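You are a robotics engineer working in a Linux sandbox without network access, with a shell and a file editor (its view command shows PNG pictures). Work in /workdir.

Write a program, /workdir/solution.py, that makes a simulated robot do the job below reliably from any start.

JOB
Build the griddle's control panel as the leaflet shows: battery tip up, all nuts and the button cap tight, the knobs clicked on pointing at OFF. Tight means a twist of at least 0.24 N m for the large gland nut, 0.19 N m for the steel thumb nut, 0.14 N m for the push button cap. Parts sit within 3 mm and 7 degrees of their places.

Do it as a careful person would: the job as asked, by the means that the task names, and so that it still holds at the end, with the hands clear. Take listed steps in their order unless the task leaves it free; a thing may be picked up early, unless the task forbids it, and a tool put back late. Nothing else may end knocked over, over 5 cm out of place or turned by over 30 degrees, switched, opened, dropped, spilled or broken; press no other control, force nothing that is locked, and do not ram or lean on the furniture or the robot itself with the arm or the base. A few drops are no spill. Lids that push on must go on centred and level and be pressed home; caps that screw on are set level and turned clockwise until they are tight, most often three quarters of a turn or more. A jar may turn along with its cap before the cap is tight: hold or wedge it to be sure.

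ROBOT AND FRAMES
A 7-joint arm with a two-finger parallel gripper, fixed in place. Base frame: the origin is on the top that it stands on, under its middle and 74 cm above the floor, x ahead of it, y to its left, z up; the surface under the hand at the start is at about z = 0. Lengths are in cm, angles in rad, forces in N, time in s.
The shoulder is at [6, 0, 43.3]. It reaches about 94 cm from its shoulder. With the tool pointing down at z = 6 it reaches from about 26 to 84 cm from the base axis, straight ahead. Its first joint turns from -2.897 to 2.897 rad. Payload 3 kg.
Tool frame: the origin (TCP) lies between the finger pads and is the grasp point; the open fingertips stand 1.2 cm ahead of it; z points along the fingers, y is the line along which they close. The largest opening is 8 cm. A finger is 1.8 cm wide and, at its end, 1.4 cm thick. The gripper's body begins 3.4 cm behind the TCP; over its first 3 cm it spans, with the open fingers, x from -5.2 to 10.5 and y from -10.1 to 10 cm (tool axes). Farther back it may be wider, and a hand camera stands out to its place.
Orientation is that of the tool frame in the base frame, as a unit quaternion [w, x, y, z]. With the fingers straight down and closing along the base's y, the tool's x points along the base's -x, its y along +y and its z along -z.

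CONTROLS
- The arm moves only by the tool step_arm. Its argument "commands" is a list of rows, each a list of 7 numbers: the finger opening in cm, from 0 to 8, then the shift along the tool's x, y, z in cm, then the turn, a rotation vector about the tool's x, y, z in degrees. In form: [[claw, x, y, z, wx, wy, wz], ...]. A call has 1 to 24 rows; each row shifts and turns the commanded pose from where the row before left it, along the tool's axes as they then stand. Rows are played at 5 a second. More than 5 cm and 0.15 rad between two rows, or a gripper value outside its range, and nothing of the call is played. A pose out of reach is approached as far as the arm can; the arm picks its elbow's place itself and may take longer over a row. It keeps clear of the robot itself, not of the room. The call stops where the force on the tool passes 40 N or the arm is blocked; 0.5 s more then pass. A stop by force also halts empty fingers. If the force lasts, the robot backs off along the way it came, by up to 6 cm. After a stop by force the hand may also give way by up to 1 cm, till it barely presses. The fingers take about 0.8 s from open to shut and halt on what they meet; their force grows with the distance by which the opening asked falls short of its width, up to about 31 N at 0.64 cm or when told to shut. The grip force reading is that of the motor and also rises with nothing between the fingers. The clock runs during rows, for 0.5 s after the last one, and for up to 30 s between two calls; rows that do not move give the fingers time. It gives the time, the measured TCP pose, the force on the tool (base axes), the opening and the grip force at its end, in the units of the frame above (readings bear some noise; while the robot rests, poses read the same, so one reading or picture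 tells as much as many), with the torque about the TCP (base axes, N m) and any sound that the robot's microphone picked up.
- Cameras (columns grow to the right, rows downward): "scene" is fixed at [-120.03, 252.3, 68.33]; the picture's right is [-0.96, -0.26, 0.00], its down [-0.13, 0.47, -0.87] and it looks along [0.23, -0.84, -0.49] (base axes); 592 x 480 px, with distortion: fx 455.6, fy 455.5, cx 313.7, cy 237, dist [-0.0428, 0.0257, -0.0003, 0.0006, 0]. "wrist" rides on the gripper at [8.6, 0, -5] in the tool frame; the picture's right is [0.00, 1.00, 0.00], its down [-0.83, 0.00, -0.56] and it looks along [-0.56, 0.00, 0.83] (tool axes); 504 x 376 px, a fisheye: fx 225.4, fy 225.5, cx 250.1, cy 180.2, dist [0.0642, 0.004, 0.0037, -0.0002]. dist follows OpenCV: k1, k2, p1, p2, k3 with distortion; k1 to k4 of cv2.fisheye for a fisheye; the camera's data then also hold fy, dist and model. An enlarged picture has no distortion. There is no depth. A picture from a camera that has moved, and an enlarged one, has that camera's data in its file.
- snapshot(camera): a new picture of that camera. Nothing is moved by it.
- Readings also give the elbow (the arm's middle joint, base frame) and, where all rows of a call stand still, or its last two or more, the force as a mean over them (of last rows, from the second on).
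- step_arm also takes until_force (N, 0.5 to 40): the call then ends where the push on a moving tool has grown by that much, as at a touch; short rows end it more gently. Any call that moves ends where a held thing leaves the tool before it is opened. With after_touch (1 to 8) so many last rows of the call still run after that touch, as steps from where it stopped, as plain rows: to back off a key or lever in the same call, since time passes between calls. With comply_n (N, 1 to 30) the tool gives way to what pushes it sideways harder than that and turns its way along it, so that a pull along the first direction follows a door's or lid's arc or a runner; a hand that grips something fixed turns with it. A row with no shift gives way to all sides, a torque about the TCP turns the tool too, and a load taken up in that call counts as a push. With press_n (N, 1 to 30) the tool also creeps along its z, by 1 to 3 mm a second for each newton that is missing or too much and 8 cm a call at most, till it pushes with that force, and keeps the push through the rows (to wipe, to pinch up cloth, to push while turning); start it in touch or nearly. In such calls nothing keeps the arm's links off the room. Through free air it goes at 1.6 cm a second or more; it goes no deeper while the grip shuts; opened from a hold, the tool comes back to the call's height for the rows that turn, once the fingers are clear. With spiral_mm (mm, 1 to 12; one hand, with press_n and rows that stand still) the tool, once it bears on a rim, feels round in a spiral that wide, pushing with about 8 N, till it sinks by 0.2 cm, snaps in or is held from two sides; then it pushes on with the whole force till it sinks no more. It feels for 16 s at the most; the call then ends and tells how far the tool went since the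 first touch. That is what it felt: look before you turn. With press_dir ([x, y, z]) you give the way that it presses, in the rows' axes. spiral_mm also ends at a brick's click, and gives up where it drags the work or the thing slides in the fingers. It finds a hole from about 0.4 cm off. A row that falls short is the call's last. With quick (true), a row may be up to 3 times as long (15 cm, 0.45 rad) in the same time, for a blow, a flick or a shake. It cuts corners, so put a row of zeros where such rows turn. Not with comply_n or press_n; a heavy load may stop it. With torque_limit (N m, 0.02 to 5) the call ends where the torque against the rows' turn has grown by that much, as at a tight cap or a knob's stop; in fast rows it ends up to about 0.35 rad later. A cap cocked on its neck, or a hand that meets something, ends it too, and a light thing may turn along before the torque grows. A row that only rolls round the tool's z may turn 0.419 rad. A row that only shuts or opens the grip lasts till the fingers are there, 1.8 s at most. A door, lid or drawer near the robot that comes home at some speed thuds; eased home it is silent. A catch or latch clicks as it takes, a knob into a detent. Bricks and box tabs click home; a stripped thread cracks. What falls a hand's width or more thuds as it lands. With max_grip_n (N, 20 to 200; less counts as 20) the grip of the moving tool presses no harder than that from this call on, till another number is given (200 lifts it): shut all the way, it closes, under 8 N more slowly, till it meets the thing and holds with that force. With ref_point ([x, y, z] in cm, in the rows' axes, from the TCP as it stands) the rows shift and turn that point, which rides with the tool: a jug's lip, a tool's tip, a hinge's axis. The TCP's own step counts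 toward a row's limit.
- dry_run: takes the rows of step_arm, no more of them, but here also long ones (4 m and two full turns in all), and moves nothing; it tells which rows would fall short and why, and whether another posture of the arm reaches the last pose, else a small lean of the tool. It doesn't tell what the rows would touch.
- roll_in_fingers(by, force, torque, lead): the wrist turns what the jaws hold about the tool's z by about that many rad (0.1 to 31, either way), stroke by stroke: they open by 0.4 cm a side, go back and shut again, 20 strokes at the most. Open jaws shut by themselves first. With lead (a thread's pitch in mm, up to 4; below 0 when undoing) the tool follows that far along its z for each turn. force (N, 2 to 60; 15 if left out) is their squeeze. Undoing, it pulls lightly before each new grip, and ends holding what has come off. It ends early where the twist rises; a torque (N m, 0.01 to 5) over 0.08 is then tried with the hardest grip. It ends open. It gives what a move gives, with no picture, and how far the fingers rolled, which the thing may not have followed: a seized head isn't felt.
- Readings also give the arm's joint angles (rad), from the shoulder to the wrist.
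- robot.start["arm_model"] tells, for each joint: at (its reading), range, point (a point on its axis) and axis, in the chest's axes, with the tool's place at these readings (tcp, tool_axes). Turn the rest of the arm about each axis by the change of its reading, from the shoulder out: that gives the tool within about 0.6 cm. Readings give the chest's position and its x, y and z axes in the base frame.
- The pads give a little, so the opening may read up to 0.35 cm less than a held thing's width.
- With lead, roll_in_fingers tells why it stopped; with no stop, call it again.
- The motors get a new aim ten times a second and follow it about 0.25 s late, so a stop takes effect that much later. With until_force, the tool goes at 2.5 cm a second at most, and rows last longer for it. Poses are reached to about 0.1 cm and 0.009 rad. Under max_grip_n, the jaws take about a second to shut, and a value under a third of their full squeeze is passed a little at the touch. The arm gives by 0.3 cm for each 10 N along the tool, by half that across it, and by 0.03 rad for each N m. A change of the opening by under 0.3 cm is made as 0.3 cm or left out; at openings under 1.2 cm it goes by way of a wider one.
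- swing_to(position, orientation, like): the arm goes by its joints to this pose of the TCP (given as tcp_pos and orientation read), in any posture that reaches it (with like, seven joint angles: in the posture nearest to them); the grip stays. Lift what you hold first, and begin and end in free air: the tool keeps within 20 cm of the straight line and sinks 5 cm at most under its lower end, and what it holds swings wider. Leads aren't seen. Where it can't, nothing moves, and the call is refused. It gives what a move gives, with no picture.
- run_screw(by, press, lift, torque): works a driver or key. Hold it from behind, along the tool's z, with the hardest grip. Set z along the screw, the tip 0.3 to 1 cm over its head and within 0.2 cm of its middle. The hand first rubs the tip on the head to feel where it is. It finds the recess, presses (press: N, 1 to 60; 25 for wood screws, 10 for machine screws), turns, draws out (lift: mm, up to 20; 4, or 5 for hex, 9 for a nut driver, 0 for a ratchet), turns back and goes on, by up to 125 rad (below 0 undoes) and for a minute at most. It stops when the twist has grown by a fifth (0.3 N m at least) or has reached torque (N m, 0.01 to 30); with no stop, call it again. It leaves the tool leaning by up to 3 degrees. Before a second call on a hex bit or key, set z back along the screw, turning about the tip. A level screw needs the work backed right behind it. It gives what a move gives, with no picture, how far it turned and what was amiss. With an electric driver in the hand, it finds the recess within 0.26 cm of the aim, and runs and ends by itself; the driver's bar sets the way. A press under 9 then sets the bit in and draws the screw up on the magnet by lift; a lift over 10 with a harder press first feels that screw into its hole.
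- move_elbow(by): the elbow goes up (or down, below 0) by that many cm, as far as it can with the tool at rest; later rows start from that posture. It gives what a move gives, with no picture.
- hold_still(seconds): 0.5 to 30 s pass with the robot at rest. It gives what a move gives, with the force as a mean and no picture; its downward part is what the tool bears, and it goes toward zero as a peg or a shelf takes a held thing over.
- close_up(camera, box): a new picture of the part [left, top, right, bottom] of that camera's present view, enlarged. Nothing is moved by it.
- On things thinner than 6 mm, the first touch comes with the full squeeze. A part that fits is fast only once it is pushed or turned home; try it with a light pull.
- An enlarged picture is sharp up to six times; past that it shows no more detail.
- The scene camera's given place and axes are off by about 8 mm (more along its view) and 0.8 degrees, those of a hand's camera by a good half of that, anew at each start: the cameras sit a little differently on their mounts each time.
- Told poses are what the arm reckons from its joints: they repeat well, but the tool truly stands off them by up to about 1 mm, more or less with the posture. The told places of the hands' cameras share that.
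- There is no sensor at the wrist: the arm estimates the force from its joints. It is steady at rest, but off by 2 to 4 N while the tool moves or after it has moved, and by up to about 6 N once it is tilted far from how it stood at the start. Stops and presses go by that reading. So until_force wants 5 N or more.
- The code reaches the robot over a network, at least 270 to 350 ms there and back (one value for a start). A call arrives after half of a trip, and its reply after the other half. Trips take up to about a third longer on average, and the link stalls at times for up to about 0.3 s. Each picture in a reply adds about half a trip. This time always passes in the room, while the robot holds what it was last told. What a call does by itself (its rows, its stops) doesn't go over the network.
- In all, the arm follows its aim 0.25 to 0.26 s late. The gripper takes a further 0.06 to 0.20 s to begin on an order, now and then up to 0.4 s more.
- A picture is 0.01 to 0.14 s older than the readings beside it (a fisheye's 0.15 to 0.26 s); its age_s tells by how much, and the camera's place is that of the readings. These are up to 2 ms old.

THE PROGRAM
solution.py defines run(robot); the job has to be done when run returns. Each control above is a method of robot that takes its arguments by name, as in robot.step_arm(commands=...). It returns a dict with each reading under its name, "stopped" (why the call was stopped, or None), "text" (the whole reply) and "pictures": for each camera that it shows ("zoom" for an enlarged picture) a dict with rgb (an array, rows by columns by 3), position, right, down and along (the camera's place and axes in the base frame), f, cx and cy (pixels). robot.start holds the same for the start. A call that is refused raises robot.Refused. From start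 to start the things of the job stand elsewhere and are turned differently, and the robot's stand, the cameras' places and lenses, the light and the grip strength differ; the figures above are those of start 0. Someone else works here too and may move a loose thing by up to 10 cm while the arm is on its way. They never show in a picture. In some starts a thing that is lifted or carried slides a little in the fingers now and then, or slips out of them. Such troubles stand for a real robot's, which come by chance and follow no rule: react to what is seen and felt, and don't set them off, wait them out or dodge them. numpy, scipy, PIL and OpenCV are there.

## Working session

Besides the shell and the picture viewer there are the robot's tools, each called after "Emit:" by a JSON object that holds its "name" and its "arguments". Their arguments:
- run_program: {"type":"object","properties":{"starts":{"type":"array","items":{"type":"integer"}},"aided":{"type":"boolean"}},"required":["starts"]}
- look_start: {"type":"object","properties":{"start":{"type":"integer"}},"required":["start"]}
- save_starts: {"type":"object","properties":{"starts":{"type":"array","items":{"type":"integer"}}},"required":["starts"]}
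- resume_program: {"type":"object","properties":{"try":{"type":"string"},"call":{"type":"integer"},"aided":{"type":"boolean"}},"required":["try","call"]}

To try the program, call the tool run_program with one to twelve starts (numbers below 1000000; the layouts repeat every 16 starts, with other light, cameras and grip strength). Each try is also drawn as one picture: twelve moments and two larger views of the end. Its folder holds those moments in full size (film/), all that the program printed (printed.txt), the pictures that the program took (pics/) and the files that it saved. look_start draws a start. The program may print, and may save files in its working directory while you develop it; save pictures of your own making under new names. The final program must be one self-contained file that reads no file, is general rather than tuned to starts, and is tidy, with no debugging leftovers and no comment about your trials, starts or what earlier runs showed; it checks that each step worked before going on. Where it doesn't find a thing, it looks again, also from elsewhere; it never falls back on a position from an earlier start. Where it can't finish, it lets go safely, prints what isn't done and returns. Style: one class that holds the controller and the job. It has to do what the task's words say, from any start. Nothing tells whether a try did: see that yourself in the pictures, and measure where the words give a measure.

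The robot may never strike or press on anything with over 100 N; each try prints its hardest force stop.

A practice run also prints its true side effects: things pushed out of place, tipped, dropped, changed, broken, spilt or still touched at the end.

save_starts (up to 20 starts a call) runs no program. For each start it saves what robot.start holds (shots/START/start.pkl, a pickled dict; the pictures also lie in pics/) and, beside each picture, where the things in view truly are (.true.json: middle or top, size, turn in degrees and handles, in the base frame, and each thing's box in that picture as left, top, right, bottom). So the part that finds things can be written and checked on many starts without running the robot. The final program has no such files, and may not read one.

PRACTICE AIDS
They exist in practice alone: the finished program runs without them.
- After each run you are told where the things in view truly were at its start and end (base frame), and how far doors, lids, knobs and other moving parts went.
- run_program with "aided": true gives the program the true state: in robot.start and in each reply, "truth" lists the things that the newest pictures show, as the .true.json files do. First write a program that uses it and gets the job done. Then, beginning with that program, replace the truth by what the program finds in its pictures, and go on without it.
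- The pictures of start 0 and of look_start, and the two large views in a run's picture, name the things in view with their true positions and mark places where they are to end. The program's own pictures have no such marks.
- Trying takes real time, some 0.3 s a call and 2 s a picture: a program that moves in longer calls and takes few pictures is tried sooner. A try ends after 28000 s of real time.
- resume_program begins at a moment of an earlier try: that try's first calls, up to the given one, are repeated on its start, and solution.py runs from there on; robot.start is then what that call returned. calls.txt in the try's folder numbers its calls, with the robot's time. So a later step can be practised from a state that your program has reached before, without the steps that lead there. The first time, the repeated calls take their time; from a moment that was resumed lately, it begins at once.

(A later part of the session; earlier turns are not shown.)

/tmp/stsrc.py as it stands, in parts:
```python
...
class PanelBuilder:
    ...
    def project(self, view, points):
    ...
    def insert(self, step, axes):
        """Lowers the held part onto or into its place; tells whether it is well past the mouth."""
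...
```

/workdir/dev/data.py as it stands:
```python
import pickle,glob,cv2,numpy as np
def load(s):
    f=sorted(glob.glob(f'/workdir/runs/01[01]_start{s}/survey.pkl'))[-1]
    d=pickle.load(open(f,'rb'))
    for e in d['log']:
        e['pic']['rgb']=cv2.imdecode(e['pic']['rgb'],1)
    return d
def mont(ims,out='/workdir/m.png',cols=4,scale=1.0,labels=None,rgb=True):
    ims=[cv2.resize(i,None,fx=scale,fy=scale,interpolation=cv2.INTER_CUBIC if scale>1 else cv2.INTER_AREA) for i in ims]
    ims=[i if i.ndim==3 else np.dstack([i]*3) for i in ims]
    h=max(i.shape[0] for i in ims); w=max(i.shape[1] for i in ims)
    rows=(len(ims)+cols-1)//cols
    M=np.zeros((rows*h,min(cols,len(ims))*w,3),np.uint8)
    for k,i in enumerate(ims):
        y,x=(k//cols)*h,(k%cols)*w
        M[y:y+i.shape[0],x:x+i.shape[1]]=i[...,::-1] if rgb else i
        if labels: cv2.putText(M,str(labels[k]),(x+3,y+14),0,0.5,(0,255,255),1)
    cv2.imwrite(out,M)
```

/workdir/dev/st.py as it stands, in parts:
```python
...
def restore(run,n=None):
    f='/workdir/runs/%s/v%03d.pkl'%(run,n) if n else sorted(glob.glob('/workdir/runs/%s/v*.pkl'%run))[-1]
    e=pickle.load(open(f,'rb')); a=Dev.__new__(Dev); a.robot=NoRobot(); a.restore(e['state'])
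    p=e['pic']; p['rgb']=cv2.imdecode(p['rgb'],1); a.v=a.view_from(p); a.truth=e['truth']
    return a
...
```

```bash
cd /workdir; cat dev/harness.py dev/st.py dev/e5.py dev/ov.py; ls runs | tail -20; ls runs/016_start9 | head -50
```

```text
import pickle, base64, time as _time, zlib
np.set_printoptions(precision=2, suppress=True, linewidth=220)
PARTS = {p.name: p for p in (*TRAY_PARTS[0], *TRAY_PARTS[1], FASCIA_PART)}
SHAPE_NAMES = {id(v): k for k, v in list(globals().items()) if isinstance(v, Shape)}

class Spy:
    def __init__(s, robot, n=0):
        s.r, s.start, s.Refused, s.n = robot, robot.start, robot.Refused, n
        s.f = open('log.txt', 'w'); s.truth = []; s.pics = []; s.t = 0
    def log(s, *a): print(*a, file=s.f, flush=True)
    def __getattr__(s, name):
        def call(**k):
            d = ' '.join('%s=%s' % (a[:5], b if not isinstance(b, float) else round(b, 2)) for a, b in k.items() if a not in ('commands', 'like', 'orientation', 'camera', 'position', 'box'))
            if 'commands' in k:
                c = np.array(k['commands']); m = c[:, 1:].sum(0); d += ' %dr c%.1f [%.2f %.2f %.2f %.0fd]' % (len(c), c[-1, 0], *m[:3], m[5])
            try: o = getattr(s.r, name)(**k)
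            except s.Refused as e:
                s.log('   REFUSED', name, d, str(e)[:120]); raise
            s.n += 1; s.t = o.get('time', s.t); s.last = o
            if name == 'swing_to' and not o['stopped']: s.log('  #%d swing %.1f %.1f %.1f' % (s.n, *o['tcp_pos']))
            elif name not in ('snapshot', 'close_up', 'dry_run'):
                extra = {a: str(b)[:150] for a, b in o.items() if a not in KNOWN and not a.startswith('joints allow') and not a.startswith('stopped in') and a != 'mean force'}
                s.log('  #%d t%.0f %s %s > %.2f %.2f %.2f F %.0f %.0f %.1f Tz %.2f w%.2f' % (s.n, s.t, name[:4], d.strip(), *o['tcp_pos'], *o['contact_force'], o['wrist_torque'][2], o['width']), ('STOP ' + str(o['stopped'])[8:90]) if o['stopped'] else '', extra or '')
            elif name == 'dry_run' and o.get('would fall short'): s.log('  #%d short' % s.n, str(o['would fall short'])[:150])
            if 'truth' in o and o.get('pictures'): s.truth = o['truth']
            return o
        return call
KNOWN = {'stopped', 'text', 'time', 'tcp_pos', 'orientation', 'contact_force', 'wrist_torque', 'width', 'grasp_force', 'joint angles', 'elbow', 'chest position', 'chest axes', 'pictures', 'truth'}

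class Dev(PanelBuilder):
    depth = 0
    def log(s, *a): s.robot.log(*a)
    def view_from(s, picture):
        v = super().view_from(picture); v.fields['n'] = s.robot.n
        if s.robot.n and hasattr(s, 'mount_error'):
            p = dict(picture); p['rgb'] = cv2.imencode('.png', p['rgb'])[1]
            pickle.dump(dict(pic=p, pos=s.pos, rot=s.rot, width=s.width, state=s.state(), truth=s.robot.truth), open('v%03d.pkl' % s.robot.n, 'wb'))
        return v
    def state(s):
        d = {k: v for k, v in s.__dict__.items() if k not in ('robot', 'reply', 'lens', 'depth', 'fits')}
        def enc(x):
            if isinstance(x, Loose): return ('L', x.part.name, x.pos, x.rot)
            if isinstance(x, Step): return ('S', STEPS.index(x) if x in STEPS else [(t.part.name, t.x) for t in STEPS].index((x.part.name, x.x)))
            if isinstance(x, Sighting): return ('G', *x)
            if isinstance(x, list): return [enc(y) for y in x]
            return x
        d = {k: enc(v) for k, v in d.items()}
        d['lens'] = tuple(s.lens._replace(rgb=None, log=None, fields={}))
        return d
    def restore(s, d):
        def dec(x):
            if isinstance(x, tuple) and x and isinstance(x[0], str):
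                return Loose(PARTS[x[1]], *x[2:]) if x[0] == 'L' else STEPS[x[1]] if x[0] == 'S' else Sighting(*x[1:])
            if isinstance(x, list): return [dec(y) for y in x]
            return x
        s.__dict__.update({k: dec(v) for k, v in d.items()})
        s.lens = View(*d['lens'])._replace(rgb=np.zeros((376, 504, 3), np.float32))
    def checkpoint(s, tag=''):
        pickle.dump(s.state(), open('c%03d.pkl' % s.robot.n, 'wb')); s.log('CHECKPOINT', s.robot.n, tag)
    def show(s, kind, view, shape, pos, seen):
        name = SHAPE_NAMES.get(id(shape), 'station')
        if not hasattr(s, 'fits'): s.fits = []
        s.fits.append((view.fields.get('n'), name, tuple(shape), seen.pos, seen.rot, seen.score, s.mount_error.copy()))
        s.log('     %s %s v%s s%.2f %.2f %.2f %.2f d %.2f %.2f %.2f' % (kind, name, view.fields.get('n'), seen.score, *seen.pos, *(seen.pos - pos)), 'yaw %.1f tilt %.1f' % (np.degrees(heading(seen.rot[:, 0])), np.degrees(np.arccos(np.clip(seen.rot[2, 2], -1, 1)))))
    def locate(s, view, shape, pos, rot, *a, **k):
        s.depth += 1; seen = super().locate(view, shape, pos, rot, *a, **k); s.depth -= 1
        if not s.depth: s.show('locate', view, shape, pos, seen)
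        return seen
    def fit(s, views, shape, pos, rot, *a, **k):
        seen = super().fit(views, shape, pos, rot, *a, **k)
        if not s.depth: s.show('fit', views[0], shape, pos, seen)
        return seen
    def hunt(s, views, shape, middle, *a, **k):
        s.depth += 1; seen = super().hunt(views, shape, middle, *a, **k); s.depth -= 1
        s.show('hunt', views[0], shape, middle, seen); return seen
    def spot(s, view, part, *a, **k):
        s.depth += 1; found = super().spot(view, part, *a, **k); s.depth -= 1
        for seen in found: s.show('spot', view, part.shape, seen.pos, seen)
        return found
    def calibrate(s):
        s.depth += 1; r = super().calibrate(); s.depth -= 1; s.log('   calibrate', r, s.mount_error.round(3).tolist()); return r
    def take_stock(s, *a, **k):
        s.depth += 1; super().take_stock(*a, **k); s.depth -= 1
        s.log('   stock:', '; '.join('%s %s' % (t.part.name, t.pos.round(1)) for t in s.loose))

def _traced(name):
    def f(s, *a, **k):
        t0 = _time.process_time(); s.log('>', name, *[(x.part.name, getattr(x, 'x', None) if isinstance(x, Step) else x.pos) if isinstance(x, (Step, Loose)) else x.name if isinstance(x, Part) else '' for x in a])
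        r = getattr(PanelBuilder, name)(s, *a, **k)
        s.log('<', name, r if isinstance(r, (bool, np.bool_, float, str, type(None))) else '', 'cpu %.1f' % (_time.process_time() - t0), ('held', s.held.pos, s.held.rot[:, 2]) if s.held else ''); return r
    return f
for _n in TRACED:
    if hasattr(PanelBuilder, _n): setattr(Dev, _n, _traced(_n))

def run(robot):
    spy = Spy(robot, RESUME[0] if RESUME else 0)
    if RESUME:
        a = Dev.__new__(Dev); a.robot = spy; a.restore(pickle.loads(zlib.decompress(base64.b64decode(RESUME[1]))))
        if 'tcp_pos' in robot.start: a.note(robot.start)
    else: a = Dev(spy)
    try: main(a)
    finally:
        pickle.dump(getattr(a, 'fits', []), open('fits.pkl', 'wb')); print('calls', spy.n, 'time %.0f' % spy.t, 'cpu %.0f' % _time.process_time())
import sys,pickle,glob
sys.path.insert(0,'/workdir/dev')
_s=''.join(open(f).read() for f in sorted(glob.glob('/workdir/src/[a-y]_*.py')))+'\nRESUME=None\nTRACED=[]\n'+open('/workdir/dev/harness.py').read()
open('/tmp/stsrc.py','w').write(_s); exec(compile(_s,'/tmp/stsrc.py','exec'))
from data import mont
class NoRobot:
    n=0
    def log(s,*a): print(*a)
def restore(run,n=None):
    f='/workdir/runs/%s/v%03d.pkl'%(run,n) if n else sorted(glob.glob('/workdir/runs/%s/v*.pkl'%run))[-1]
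    e=pickle.load(open(f,'rb')); a=Dev.__new__(Dev); a.robot=NoRobot(); a.restore(e['state'])
    p=e['pic']; p['rgb']=cv2.imdecode(p['rgb'],1); a.v=a.view_from(p); a.truth=e['truth']
    return a
def overlay(a,v,items,k=1,gamma=0.7):
    im=cv2.resize(np.clip((v.rgb/255)**gamma*255,0,255).astype(np.uint8),None,fx=k,fy=k,interpolation=cv2.INTER_CUBIC)
    for sh,s in items:
        P,_=a.trace(v,sh,s[0],s[1],6/k); ok=a.in_sight(v,P); U=(a.project(v,P)+0.5)*k-0.5
        for u,o in zip(U,ok):
            if np.abs(u).max()<5000: cv2.circle(im,tuple(np.round(u).astype(int).tolist()),1,(0,255,0) if o else (255,0,255),-1)
    return im

def main(a):
    a.survey(); a.check_panel(); a.calibrate(); a.check_panel(); a.checkpoint('cal')
    which = 'A' if a.robot.start['tcp_pos'][0] < 36 else 'B'
    names = {'A': (BATTERY_PART, FASCIA_PART, THUMB_PART, CAP_PART), 'B': (SPINDLE_PART, FASCIA_PART, BEZEL_PART, KNOB_PART)}[which]
    for step in STEPS:
        if step.part not in names: continue
        if step.part is KNOB_PART:
            pass
        for _ in range(3):
            if a.take(a.find(step.part)): break
        axes = a.go_over(step)
        if axes is None:
            print('no way over', step.part.name); step0 = step; a.panel0 = a.panel; return
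        a.look_at_held(); a.look_at_place(step); a.checkpoint('over')
        if step.part in (KNOB_PART, FASCIA_PART): axes = a.panel.rot
        else: axes = rot_z(heading(axes[:, 0]))
        ok = a.insert(step._replace(seat=step.seat - 0.5), axes)
        print(step.part.name, ok, 'foot', a.foot() - a.on_panel(step.x), a.force, bool(a.reply['stopped']))
        a.zoom(a.foot() + UP, 4.0); a.checkpoint('down')
        if step.torque:
            a.screw(step); t = []
            for i in range(12):
                a.play([[0, 0, 0, 0, 0, 0, 5]]); t.append((round(a.torque[2], 2), a.width, a.reply.get('sound')))
            print('   more', [x[0] for x in t], [x[1] for x in t][::2], {x[2] for x in t})
        if step.part is KNOB_PART:
            for f in (12, 20, 28):
                a.lower(a.pos - 1.0 * UP, step=0.1, force=f); print('   push', f, a.foot()[2], a.force, a.reply['stopped'] is not None, {k: v for k, v in a.reply.items() if k not in KNOWN and 'joints' not in k and 'stopped' not in k})
            a.lower(a.pos + 0.4 * UP, step=0.1, force=8); print('   pull', a.foot()[2], a.force, a.reply['stopped'] is not None)
        a.let_go(); a.confirm(step); a.done.append(step); a.checkpoint('done')
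    a.check_panel()
"""ov.py run n1 n2 ... : overlays of the fits on views"""
import sys,pickle,glob,cv2,numpy as np
sys.path.insert(0,'/workdir/dev')
from off import *
def getview(a,run,n):
    e=pickle.load(open('/workdir/runs/%s/v%03d.pkl'%(run,n),'rb')); p=e['pic']; p['rgb']=cv2.imdecode(p['rgb'],1)
    a.pos,a.rot,a.width=e['pos'],e['rot'],e['width']; a.mount_error=e['state']['mount_error']; a.e=e
    return a.view_from(p)
def blank(): return Off.__new__(Off)
if __name__=='__main__':
    run=sys.argv[1]; a=blank(); fits=pickle.load(open('/workdir/runs/%s/fits.pkl'%run,'rb')); ims=[];lab=[]
    for n in sys.argv[2:]:
        raw=n.endswith('r'); n=int(n.rstrip('r')); v=getview(a,run,n); F=[f for f in fits if f[0]==n and not raw]
        if F: a.mount_error=F[-1][6]
        ims.append(overlay(a,v,[(Shape(*f[2]),(f[3],f[4])) for f in F])); lab.append('%d '%n+' '.join('%s %.2f'%(f[1][:5],f[5]) for f in F[:4]))
    mont(ims,cols=3 if len(ims)!=4 else 2,labels=lab)
011_start11
011_start12
011_start13
011_start2
011_start3
011_start4
011_start5
011_start7
011_start8
011_start9
012_start1
013_start1
014_start1
015_start1
016_start0
016_start1
016_start11
016_start14
016_start5
016_start9
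c027.pkl
c056.pkl
c059.pkl
c062.pkl
calls.txt
film
film.png
fits.pkl
log.txt
pics
printed.txt
solution.py
v003.pkl
v005.pkl
v007.pkl
v009.pkl
v011.pkl
v013.pkl
v015.pkl
v017.pkl
v019.pkl
v021.pkl
v023.pkl
v025.pkl
v027.pkl
v029.pkl
v030.pkl
v033.pkl
v035.pkl
v037.pkl
v039.pkl
v048.pkl
v055.pkl
v056.pkl
v059.pkl
v062.pkl
v064.pkl
v065.pkl
```

```bash
cd /workdir; tail -42 runs/016_start9/log.txt | cut -c1-220; ls runs/016_start9/film; ls start0/pics
```

```text
  #43 swing 50.0 -40.9 37.6
  #44 t85 swin  > 51.75 -39.49 36.81 F 0 -0 -0.2 Tz -0.03 w7.99 STOP e on the tool passed its limit at 45 N (the readings are from after the stop); the {'stops so far': '2, the hardest at 45 N'}
  #45 swing 62.7 -13.5 31.0
  #46 swing 69.2 15.5 11.1
     locate BATTERY v48 s0.68 69.25 15.49 0.40 d 0.02 -0.02 0.00 yaw -0.0 tilt 0.0
  #49 t93 step until=7.0 9r c2.4 [-0.06 -0.02 4.44 0d] > 69.29 15.53 6.77 F -0 2 0.7 Tz 0.00 w2.38  {'stops so far': '2, the hardest at 45 N'}
  #50 t95 step until=7.0 6r c2.4 [0.06 -0.03 1.77 -0d] > 69.27 15.46 5.06 F 1 1 -1.0 Tz -0.05 w2.38  {'stops so far': '2, the hardest at 45 N'}
  #51 t96 step 1r c0.0 [0.00 0.00 0.00 0d] > 69.27 15.46 5.03 F 1 1 -1.0 Tz -0.04 w1.31  {'stops so far': '2, the hardest at 45 N'}
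  #52 t98 step 5r c0.0 [0.01 0.03 -9.27 -0d] > 69.22 15.46 14.33 F 0 2 -1.7 Tz -0.04 w1.31  {'stops so far': '2, the hardest at 45 N'}
< take True cpu 0.7 ('held', array([0.03, 0.03, 4.63]), array([-0., -0., -1.]))
> go_over ('battery', -7.8)
  #53 swing 43.7 11.7 15.4
< go_over  cpu 0.2 ('held', array([0.03, 0.03, 4.63]), array([-0., -0., -1.]))
> look_at_held
     locate BATTERY v55 s0.66 43.79 11.74 10.75 d 0.12 -0.02 -0.06 yaw 0.5 tilt 0.7
< look_at_held True cpu 0.3 ('held', array([-0.09, -0.02,  4.69]), array([ 0.  , -0.01, -1.  ]))
> look_at_place ('battery', -7.8)
     locate station v56 s0.80 43.73 11.66 0.00 d 0.04 -0.08 -0.00 yaw 0.0 tilt 0.0
< look_at_place True cpu 0.2 ('held', array([-0.09, -0.02,  4.69]), array([ 0.  , -0.01, -1.  ]))
CHECKPOINT 56 over
> insert ('battery', -7.8) 
  #57 t103 step 1r c0.0 [0.07 -0.01 2.65 -0d] > 43.61 11.69 12.81 F 0 2 -0.7 Tz -0.18 w1.31  {'stops so far': '2, the hardest at 45 N'}
  #58 t107 step until=7.0 15r c0.0 [0.00 0.04 3.52 0d] > 43.68 11.68 9.32 F -0 2 -1.2 Tz -0.02 w1.31  {'stops so far': '2, the hardest at 45 N'}
< insert True cpu 0.0 ('held', array([-0.09, -0.02,  4.69]), array([ 0.  , -0.01, -1.  ]))
CHECKPOINT 59 down
> let_go
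  #60 t109 step 1r c2.4 [0.00 0.00 0.00 0d] > 43.68 11.68 9.33 F -1 1 -0.9 Tz -0.01 w2.41  {'stops so far': '2, the hardest at 45 N'}
  #61 t110 step 1r c2.4 [0.00 -0.02 -1.40 0d] > 43.63 11.63 10.75 F -1 2 -1.6 Tz 0.00 w2.41  {'stops so far': '2, the hardest at 45 N'}
< let_go None cpu 0.0 
> confirm ('battery', -7.8)
     locate station v62 s0.80 43.75 11.67 0.22 d 0.02 0.01 0.22 yaw -0.0 tilt 0.0
< confirm True cpu 0.1 
CHECKPOINT 62 done
> find fascia
> check_fascia
  #63 swing 54.1 -8.6 24.1
     hunt FASCIA v64 s0.72 49.63 -5.09 0.00 d 0.46 -0.03 0.00 yaw 43.8 tilt 0.0
     fit FASCIA v64 s0.91 49.41 -5.29 -0.00 d -0.22 -0.20 -0.00 yaw -136.2 tilt 0.0
     fit LEAFLET v65 s0.51 54.41 -10.76 0.00 d -0.17 -0.25 0.00 yaw -137.0 tilt 0.0
< check_fascia None cpu 0.8 
< find  cpu 0.8 
> take ('fascia', array([49.41, -5.29, -0.  ]))
00_0s.png
01_12s.png
02_24s.png
03_39s.png
04_50s.png
05_64s.png
06_70s.png
07_80s.png
08_87s.png
09_100s.png
10_107s.png
11_114s.png
000_scene.json
000_scene.png
000_wrist.json
000_wrist.png
```

View /workdir/runs/016_start9/film.png

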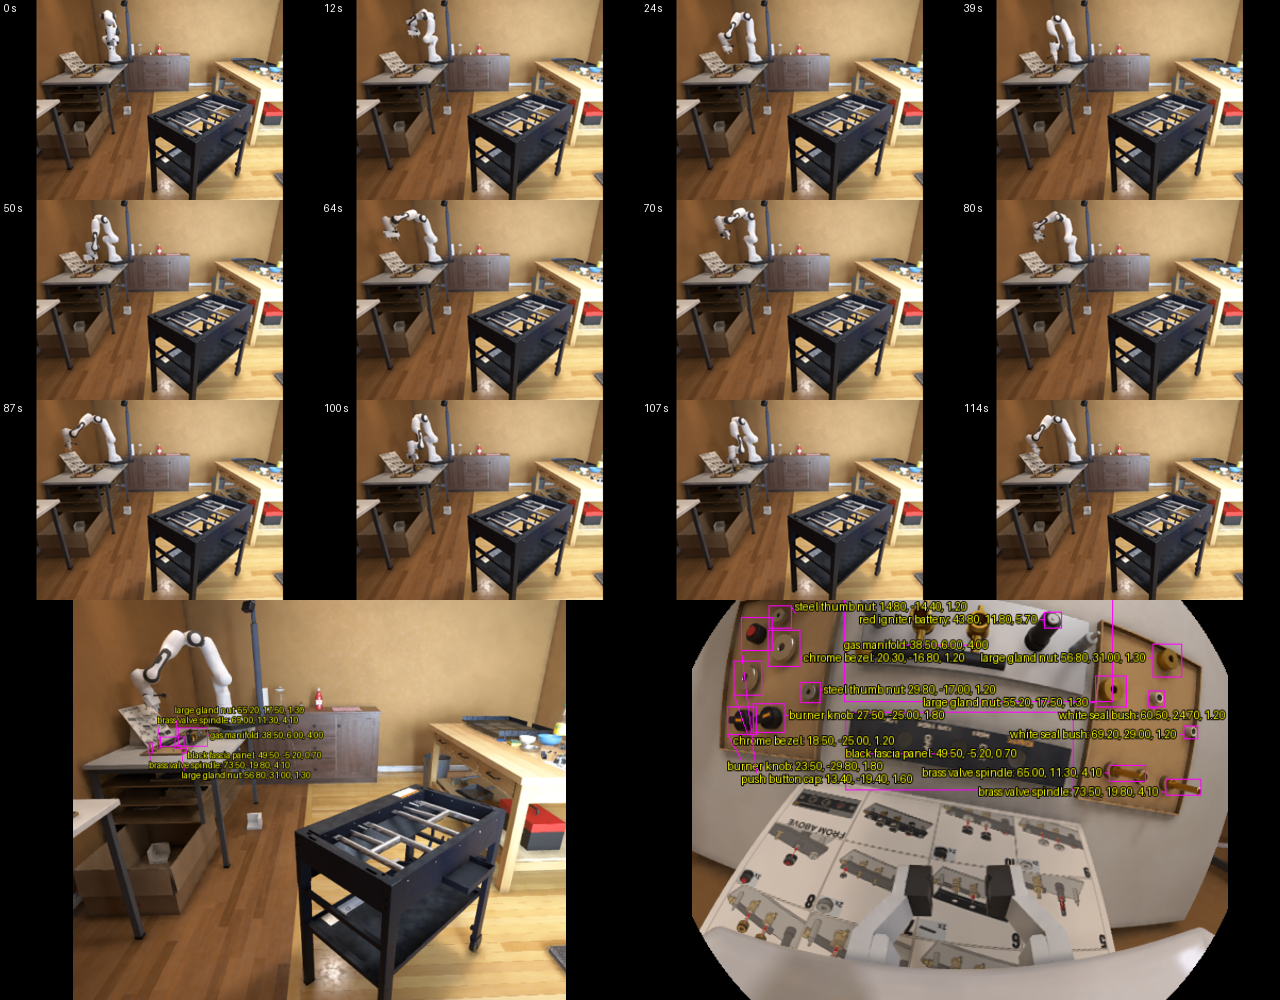

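```bash
cd /workdir; grep -n "#2[6-9] \|#3[0-9] \|#4[0-6] \|LEAFLET\|REFUSED" runs/016_start9/log.txt | cut -c1-260; cat runs/016_start9/printed.txt | head -30; sed -n 38,46p runs/016_start9/calls.txt | cut -c1-300; python dev/ov.py 016_start9 30 33r 35r 37r 39r 7r
```

```text
8:     hunt LEAFLET v3 s0.48 52.60 -11.97 -0.00 d -0.85 -2.65 0.00 yaw -136.9 tilt 0.0
26:  #26 swing 44.1 4.3 26.0
31:  #28 swing 65.0 15.9 27.9
43:     fit LEAFLET v30 s0.25 53.04 -12.25 0.00 d 0.44 -0.29 0.00 yaw -136.7 tilt 0.0
44:  #31 t64 step 5r c8.0 [6.60 0.04 -15.72 0d] > 65.05 15.85 45.08 F 1 1 -0.5 Tz 0.05 w7.99  
45:  #32 swing 29.2 32.5 46.0
46:  #34 swing 45.6 6.0 46.0
47:  #36 swing 37.8 -24.2 46.0
48:  #38 swing 10.7 -39.7 46.0
49:     hunt LEAFLET v33 s0.57 54.58 -10.51 -0.00 d 0.67 -1.26 0.00 yaw -137.4 tilt 0.0
52:  #40 swing 11.4 -45.8 49.0
53:  #41 swing 34.2 -47.0 40.4
54:  #42 t82 swin  > 50.04 -40.85 34.67 F 0 2 0.1 Tz -0.05 w7.99 STOP e on the tool passed its limit at 40 N (the readings are from after the stop); the {'stops so far': '1, the hardest at 40 N'}
55:  #43 swing 50.0 -40.9 37.6
56:  #44 t85 swin  > 51.75 -39.49 36.81 F 0 -0 -0.2 Tz -0.03 w7.99 STOP e on the tool passed its limit at 45 N (the readings are from after the stop); the {'stops so far': '2, the hardest at 45 N'}
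57:  #45 swing 62.7 -13.5 31.0
58:  #46 swing 69.2 15.5 11.1
93:     fit LEAFLET v65 s0.51 54.41 -10.76 0.00 d -0.17 -0.25 0.00 yaw -137.0 tilt 0.0
battery True foot [ 0.05 -0.03  4.63] [-0.4  1.5 -1.2] False
calls 65 time 113 cpu 19
Traceback (most recent call last):
  File "solution.py", line 1355, in run
    try: main(a)
         ~~~~^^^
  File "solution.py", line 1368, in main
    if a.take(a.find(step.part)): break
       ~~~~~~^^^^^^^^^^^^^^^^^^^
  File "solution.py", line 1343, in f
    r = getattr(PanelBuilder, name)(s, *a, **k)
  File "solution.py", line 1079, in take
    raise Failure(f"the hand cannot get at the {part.name}")
<run_path>.Failure: the hand cannot get at the fascia
38 75.3 s swing_to
39 75.6 s snapshot
40 77.9 s swing_to
41 80.3 s swing_to
42 82.1 s swing_to
43 84.0 s swing_to
44 85.2 s swing_to
45 87.3 s swing_to
46 89.1 s swing_to
```

View /workdir/m.png

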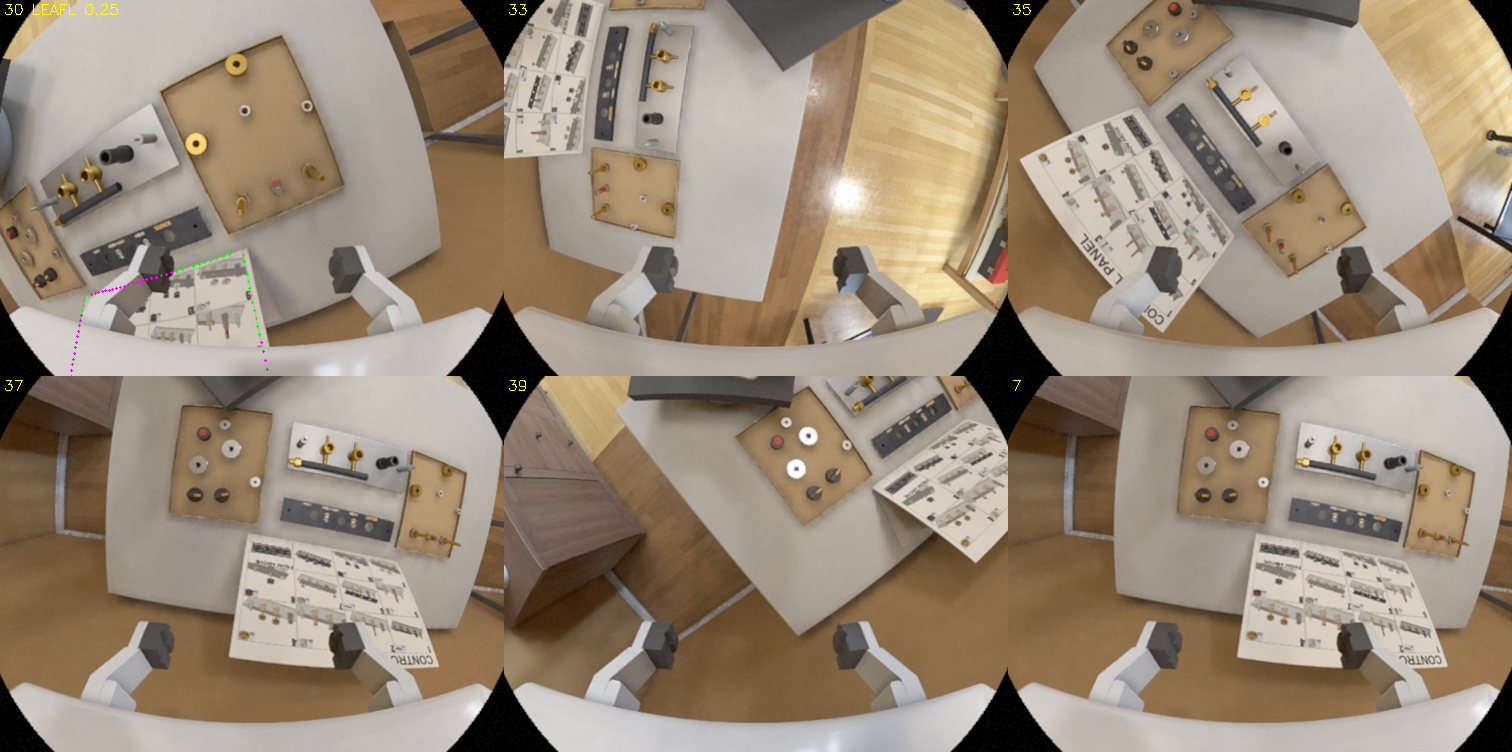

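```bash
cd /workdir; tail -8 runs/016_start0/log.txt | cut -c1-200; tail -8 runs/016_start1/log.txt | cut -c1-200; cat dev/data.py; cat dev/stub.py | head -60; cat lay.py | head -40
```

```text
     locate SPINDLE v60 s0.73 38.04 51.00 0.40 d -0.08 -0.04 -0.00 yaw 0.0 tilt 0.0
  #61 t116 step until=7.0 6r c2.0 [-0.10 0.06 2.70 0d] > 38.02 51.04 8.49 F -1 -1 1.1 Tz 0.06 w1.96  
  #62 t118 step until=7.0 6r c2.0 [0.03 0.04 1.69 -0d] > 37.97 50.93 6.82 F -1 -3 1.8 Tz 0.07 w1.96  
  #63 t119 step 1r c0.0 [0.00 0.00 0.00 0d] > 37.97 50.94 6.84 F -1 -2 2.0 Tz 0.08 w0.95  
  #64 t121 step 5r c0.0 [0.05 -0.07 -9.26 -0d] > 37.97 50.99 16.07 F -1 1 -0.8 Tz 0.05 w0.95  
< take True cpu 0.4 ('held', array([ 0.06, -0.1 ,  6.44]), array([-0.,  0., -1.]))
> go_over ('valve spindle', 7.2)
< go_over None cpu 0.2 ('held', array([ 0.06, -0.1 ,  6.44]), array([-0.,  0., -1.]))
     locate FASCIA v53 s0.92 37.34 24.87 -0.00 d -0.09 0.00 -0.00 yaw -91.7 tilt 0.0
  #54 t107 step until=7.0 17r c6.6 [0.02 0.07 8.05 0d] > 37.42 24.86 3.22 F 0 -1 1.6 Tz 0.02 w6.55  
  #55 t109 step until=7.0 6r c6.6 [-0.01 0.08 1.77 -0d] > 37.38 24.85 1.45 F -1 -1 1.3 Tz -0.04 w6.55  
  #56 t111 step 1r c0.0 [0.00 0.00 0.00 0d] > 37.38 24.85 1.46 F 0 -0 1.0 Tz 0.05 w5.59  
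  #57 t113 step 5r c0.0 [-0.02 0.04 -9.69 0d] > 37.26 24.86 11.16 F 1 -0 -2.6 Tz -0.08 w5.59  
< take True cpu 0.3 ('held', array([-0.01,  0.05,  1.46]), array([-0., -0., -1.]))
> go_over ('fascia', 0.0)
< go_over None cpu 0.0 ('held', array([-0.01,  0.05,  1.46]), array([-0., -0., -1.]))
import pickle,glob,cv2,numpy as np
def load(s):
    f=sorted(glob.glob(f'/workdir/runs/01[01]_start{s}/survey.pkl'))[-1]
    d=pickle.load(open(f,'rb'))
    for e in d['log']:
        e['pic']['rgb']=cv2.imdecode(e['pic']['rgb'],1)
    return d
def mont(ims,out='/workdir/m.png',cols=4,scale=1.0,labels=None,rgb=True):
    ims=[cv2.resize(i,None,fx=scale,fy=scale,interpolation=cv2.INTER_CUBIC if scale>1 else cv2.INTER_AREA) for i in ims]
    ims=[i if i.ndim==3 else np.dstack([i]*3) for i in ims]
    h=max(i.shape[0] for i in ims); w=max(i.shape[1] for i in ims)
    rows=(len(ims)+cols-1)//cols
    M=np.zeros((rows*h,min(cols,len(ims))*w,3),np.uint8)
    for k,i in enumerate(ims):
        y,x=(k//cols)*h,(k%cols)*w
        M[y:y+i.shape[0],x:x+i.shape[1]]=i[...,::-1] if rgb else i
        if labels: cv2.putText(M,str(labels[k]),(x+3,y+14),0,0.5,(0,255,255),1)
    cv2.imwrite(out,M)

class PanelBuilder:
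    def __init__(self, robot):
        self.robot=robot; self.limits=np.array(robot.start['arm_model']['range']); self.claw=8.0
        self.note(robot.start)
    def load_points(self): return np.zeros((0,3))
    def leaflet_solids(self,m): return []
import json,pickle
for s in range(16):
    d=pickle.load(open(f'shots/{s}/start.pkl','rb'))
    print('==',s,d['tcp_pos'],d['orientation'],d['chest position'], d['pictures']['scene']['position'], d['pictures']['wrist']['f'],d['pictures']['wrist']['dist'])
    seen={}
    for c in('scene','wrist'):
        for t in json.load(open(f'shots/{s}/pics/000_{c}.true.json'))['things']:
            seen[(t['name'],tuple(t['centre']))]=t
    for k in sorted(seen):
        t=seen[k]; print('   ',t['name'],t['centre'],t['size'],t['yaw'],t['foot_top_z'],{a:b for a,b in t.items() if a not in('name','centre','size','yaw','foot_top_z','box','tilt')} or '')
```

```bash
cd /workdir; ls runs; cat dev/off.py; python - <<'E'
import sys; sys.path.insert(0,'dev')
from data import *
d=load(9); print(d.keys()); print(d['log'][0].keys()); 
seen={}
for e in d['log']:
    for t in e['truth']: seen[(t['name'],tuple(t['centre']))]=t
for k in sorted(seen): print({a:b for a,b in seen[k].items() if a!='box'})
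E
```

```text
002_start1
003_start1
004_start1
005_start1
006_start1
007_start1
008_start3
009_start0
009_start6
010_start1
010_start6
011_start0
011_start10
011_start11
011_start12
011_start13
011_start2
011_start3
011_start4
011_start5
011_start7
011_start8
011_start9
012_start1
013_start1
014_start1
015_start1
016_start0
016_start1
016_start11
016_start14
016_start5
016_start9
import sys,time; sys.path.insert(0,'/workdir/dev')
from data import *
np.set_printoptions(precision=2,suppress=True,linewidth=200)
import glob,os
_src=''.join(open('/workdir/src/'+f).read() for f in ('a_head.py','a_shapes.py'))+'\nclass Off:\n    pass\n'+''.join(open(f).read() for f in sorted(glob.glob('/workdir/src/[c-y]_*.py')))
open('/tmp/offsrc.py','w').write(_src); exec(compile(_src,'/tmp/offsrc.py','exec'))
CAL=pickle.load(open('/workdir/dev/cal1.pkl','rb'))
def mk(s,cal=True):
    a=Off(); a.mount_error=CAL[s][:6].copy() if cal else np.zeros(6); a.width=8.0; a.d=load(s)
    a.T={}
    for t in a.d['truth']: a.T.setdefault(t['name'],[]).append(t)
    return a
def vw(a,e):
    a.pos,a.rot=e['pos'],e['rot']; return a.view_from(e['pic'])
def views(a,tag): return [vw(a,e) for e in a.d['log'] if e['tag']==tag]
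def overlay(a,v,items,k=1,crop=None,gamma=0.7):
    im=cv2.resize(np.clip((v.rgb/255)**gamma*255,0,255).astype(np.uint8),None,fx=k,fy=k,interpolation=cv2.INTER_CUBIC); U=None
    for sh,s in items:
        P,_=a.trace(v,sh,s[0],s[1],6/k); ok=a.in_sight(v,P); U=(a.project(v,P)+0.5)*k-0.5
        for u,o in zip(U,ok):
            if np.abs(u).max()<5000: cv2.circle(im,tuple(np.round(u).astype(int).tolist()),1,(0,255,0) if o else (255,0,255),-1)
    if crop: u=(U.min(0)+U.max(0))/2; im=cv2.getRectSubPix(im,(crop,crop),(float(u[0]),float(u[1])))
    return im
dict_keys(['log', 'truth'])
dict_keys(['tag', 'pic', 'pos', 'rot', 'joints'])Traceback (most recent call last):
  File "<stdin>", line 6, in <module>
KeyError: 'truth'
```

```bash
cd /workdir; python - <<'E'
import sys,json; sys.path.insert(0,'dev')
from data import *
d=load(9)
for t in d['truth']: print({a:b for a,b in t.items() if a!='box'})
E
cat dev/survey_main.py | head -60; python dev/ov.py 016_start9 3 5 7 9 33 65
```

```text
{'name': 'gas manifold', 'centre': [38.5, 6.0, 4.0], 'size': [31.6, 11.5, 8.0], 'yaw': -135.0, 'tilt': 0, 'foot_top_z': [0.0, 8.0]}
{'name': 'black fascia panel', 'centre': [49.5, -5.2, 0.7], 'size': [30.4, 5.6, 1.4], 'yaw': -136.0, 'tilt': 0, 'foot_top_z': [0.0, 1.4]}
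{'name': 'brass valve spindle', 'centre': [73.5, 19.8, 4.1], 'size': [1.6, 1.6, 7.4], 'yaw': -135.0, 'tilt': 0, 'foot_top_z': [0.4, 7.8]}
{'name': 'white seal bush', 'centre': [69.2, 29.0, 1.2], 'size': [1.6, 1.5, 1.6], 'yaw': -40.0, 'tilt': 0, 'foot_top_z': [0.4, 2.0]}
{'name': 'chrome bezel', 'centre': [20.3, -16.8, 1.2], 'size': [4.4, 4.2, 1.5], 'yaw': -94.0, 'tilt': 0, 'foot_top_z': [0.4, 1.9]}
{'name': 'brass valve spindle', 'centre': [65.1, 11.3, 4.1], 'size': [1.6, 1.6, 7.4], 'yaw': -135.0, 'tilt': 0, 'foot_top_z': [0.4, 7.8]}
{'name': 'white seal bush', 'centre': [60.5, 24.7, 1.2], 'size': [1.6, 1.5, 1.6], 'yaw': -163.0, 'tilt': 0, 'foot_top_z': [0.4, 2.0]}
{'name': 'chrome bezel', 'centre': [18.5, -25.0, 1.2], 'size': [4.4, 4.2, 1.5], 'yaw': -45.0, 'tilt': 0, 'foot_top_z': [0.4, 1.9]}
{'name': 'red igniter battery', 'centre': [69.3, 15.6, 2.9], 'size': [1.4, 1.4, 5.0], 'yaw': -135.0, 'tilt': 0, 'foot_top_z': [0.4, 5.5]}
{'name': 'large gland nut', 'centre': [56.8, 31.0, 1.3], 'size': [3.4, 3.2, 1.8], 'yaw': 19.0, 'tilt': 0, 'foot_top_z': [0.4, 2.2]}
{'name': 'steel thumb nut', 'centre': [29.8, -17.0, 1.2], 'size': [2.4, 2.3, 1.5], 'yaw': -56.0, 'tilt': 0, 'foot_top_z': [0.4, 1.9]}
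{'name': 'burner knob', 'centre': [27.5, -25.0, 1.8], 'size': [3.6, 3.5, 2.8], 'yaw': -117.0, 'tilt': 0, 'foot_top_z': [0.4, 3.3]}
{'name': 'large gland nut', 'centre': [55.2, 17.5, 1.3], 'size': [3.4, 3.2, 1.8], 'yaw': -154.0, 'tilt': 0, 'foot_top_z': [0.4, 2.2]}
{'name': 'steel thumb nut', 'centre': [14.8, -14.4, 1.2], 'size': [2.4, 2.3, 1.5], 'yaw': -135.0, 'tilt': 0, 'foot_top_z': [0.4, 1.9]}
{'name': 'burner knob', 'centre': [23.5, -29.8, 1.8], 'size': [3.6, 3.5, 2.8], 'yaw': -135.0, 'tilt': 0, 'foot_top_z': [0.4, 3.3]}
{'name': 'push button cap', 'centre': [13.4, -19.4, 1.6], 'size': [3.2, 3.1, 2.4], 'yaw': -162.0, 'tilt': 0, 'foot_top_z': [0.4, 2.8]}

import pickle
CAM_P=np.array([8.6,0,-5.0])
_al=np.array([-0.562,0,0.8271]); _al/=np.linalg.norm(_al)
CAM_R=np.array([[0,1,0],np.cross(_al,[0,1,0]),_al]).T
FK=(225.4,225.5,250.1,180.2,[0.0642,0.004,0.0037,-0.0002])
def fish(v):
    v=np.atleast_2d(v); r=np.hypot(v[:,0],v[:,1])+1e-12; th=np.arctan2(r,v[:,2]); k=FK[4]
    d=th*(1+k[0]*th**2+k[1]*th**4+k[2]*th**6+k[3]*th**8)
    return np.c_[FK[2]+FK[0]*d*v[:,0]/r,FK[3]+FK[1]*d*v[:,1]/r]
def run(robot):
    np.set_printoptions(precision=2,suppress=True,linewidth=200)
    a=PanelBuilder(robot); truth={}; log=[]
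    def keep(o,tag):
        for t in o['truth']: truth[(t['name'],tuple(t['centre']))]=t
        for k,p in o['pictures'].items():
            p=dict(p); p['rgb']=cv2.imencode('.png',p['rgb'])[1]
            log.append(dict(tag=tag,pic=p,pos=a.pos,rot=a.rot,joints=a.joints))
    def zoom(P,half,tag):
        c=(a.rot@CAM_R).T@(np.array(P,float)-a.pos-a.rot@CAM_P)
        u=c[:2]/c[2]; h=half/c[2]
        uv=fish(np.array([[u[0]-h,u[1],1],[u[0]+h,u[1],1],[u[0],u[1]-h,1],[u[0],u[1]+h,1]]))
        box=[int(max(0,uv[0,0])),int(max(0,uv[2,1])),int(min(504,uv[1,0]+1)),int(min(376,uv[3,1]+1))]
        keep(robot.close_up(camera='wrist',box=box),tag)
    a.move(np.array([a.pos[0],a.pos[1],45]))
    azs=[0.95,0.15,-0.65,-1.45]
    if a.pos[1]<0: azs=azs[::-1]
    for az in azs:
        p=SHOULDER*[1,1,0]+[40*np.cos(az),40*np.sin(az),46]
        r=a.go_to_best([(0,[(p,tool_down(az,-0.35))])]); 
        if r is None: print('no',az)
        keep(robot.snapshot(camera='wrist'),'wide')
    for t in robot.start['truth']: truth[(t['name'],tuple(t['centre']))]=t
    T=lambda n:[t for t in truth.values() if t['name']==n]
    C=lambda n:np.array([t['centre'] for t in T(n)])
    sp=C('brass valve spindle'); ex=unit(sp[0]-sp[1]); Mc=C('gas manifold')[0]
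    if ex@(Mc-sp[0])<0: ex=-ex
    ey=np.cross(UP,ex); ly=np.arctan2(ex[1],ex[0])
    Lc=(sp.mean(0)+30*ex+17*ey)*[1,1,0]+[0,0,13.3]
    a.leaflet_solids=lambda m:[Solid(Lc,(23+m,16.5+m,2+m),0,rot_z(ly)@Rotation.from_rotvec([0.941,0,0]).as_matrix())]
    def above(P,h):
        az=np.arctan2(P[1],P[0]-6); opts=[]
        for yaw in az+np.arange(12)*np.pi/6:
            for lean in (-0.2,-0.4,0,0.2):
                R=tool_down(yaw,lean); ray=R@np.array([-np.sin(0.4),0,np.cos(0.4)])
                p=P-ray*h-R@CAM_P
                if a.air_room(p,R)>1: opts.append((abs(lean+0.4)*2,[(p,R)]))
        if a.go_to_best(opts) is None: print('no view',P)
    def hover(P,h):
        az=np.arctan2(P[1],P[0]-6); opts=[]
        for yaw in az+np.arange(12)*np.pi/6:
            for lean in (0,0.3,-0.3,0.5):
                R=tool_down(yaw,lean); p=P-R[:,2]*h/np.cos(lean)
                if a.air_room(p,R)>0.5: opts.append((abs(lean)*5,[(p,R)]))
        if a.go_to_best(opts) is None: print('no hover',P); return False
        return True
    cen={'valve':(sp.mean(0)-8.5*ey)*[1,1,0],'mid':(Mc+C('black fascia panel')[0])/2*[1,1,0],'knob':(sp.mean(0)-8.5*ey+59*ex)*[1,1,0]}
    order=['valve','mid','knob']
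    if a.pos[1]<0: order=order[::-1]
    for n in order:
```

View /workdir/m.png

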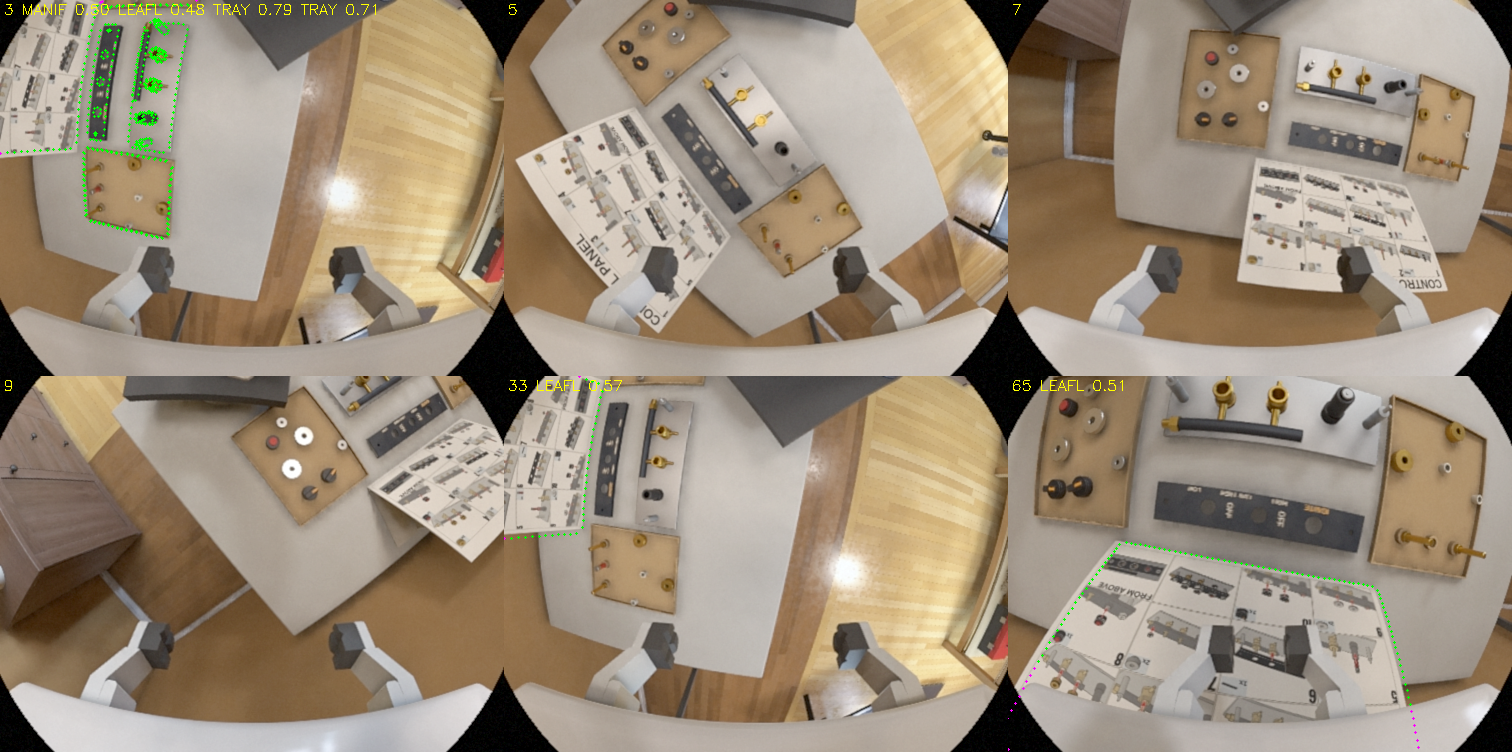

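```bash
cd /workdir; cat > t.py <<'E'
import sys; sys.path.insert(0,'dev')
from st import *
from scipy.optimize import minimize
A=[restore('016_start9',n) for n in (33,35,37,39,65,30)]
a=A[0]; V=[x.v for x in A]
L=A[4].leaflet
# manual corners: (view idx, pixel) ; corners: BL(-x), BR(+x), TL, TR
obs={'bp':[(2,(248,159)),(3,(368,112)),(4,(107,165))],'bm':[(1,(227,237)),(4,(371,209)),(5,(246,249))],'tp':[(1,(12,158)),(2,(229,281)),(3,(472,186))],'tm':[(1,(152,331)),(2,(440,290))]}
for k,o in obs.items():
    r=least_squares(lambda p:np.concatenate([a.project(V[i],p)-np.array(u) for i,u in o]),L.pos+[0,0,5.0])
    print(k,((r.x-L.pos)@L.rot).round(2),r.fun.round(1))
E
python t.py
```

```text
bp [22.09  0.34  0.74] [-0.5 -0.9  0.5  0.   0.2  0.4]
bm [-19.83  -0.79   1.94] [ 1.   0.6 -0.5  0.4 -0.4 -0.1]
tp [21.98 15.07 26.57] [-1.1  0.8  0.4 -1.  -0.4  0.2]
tm [-18.88  13.99  27.4 ] [-0.4  1.  -0.6 -1. ]
```

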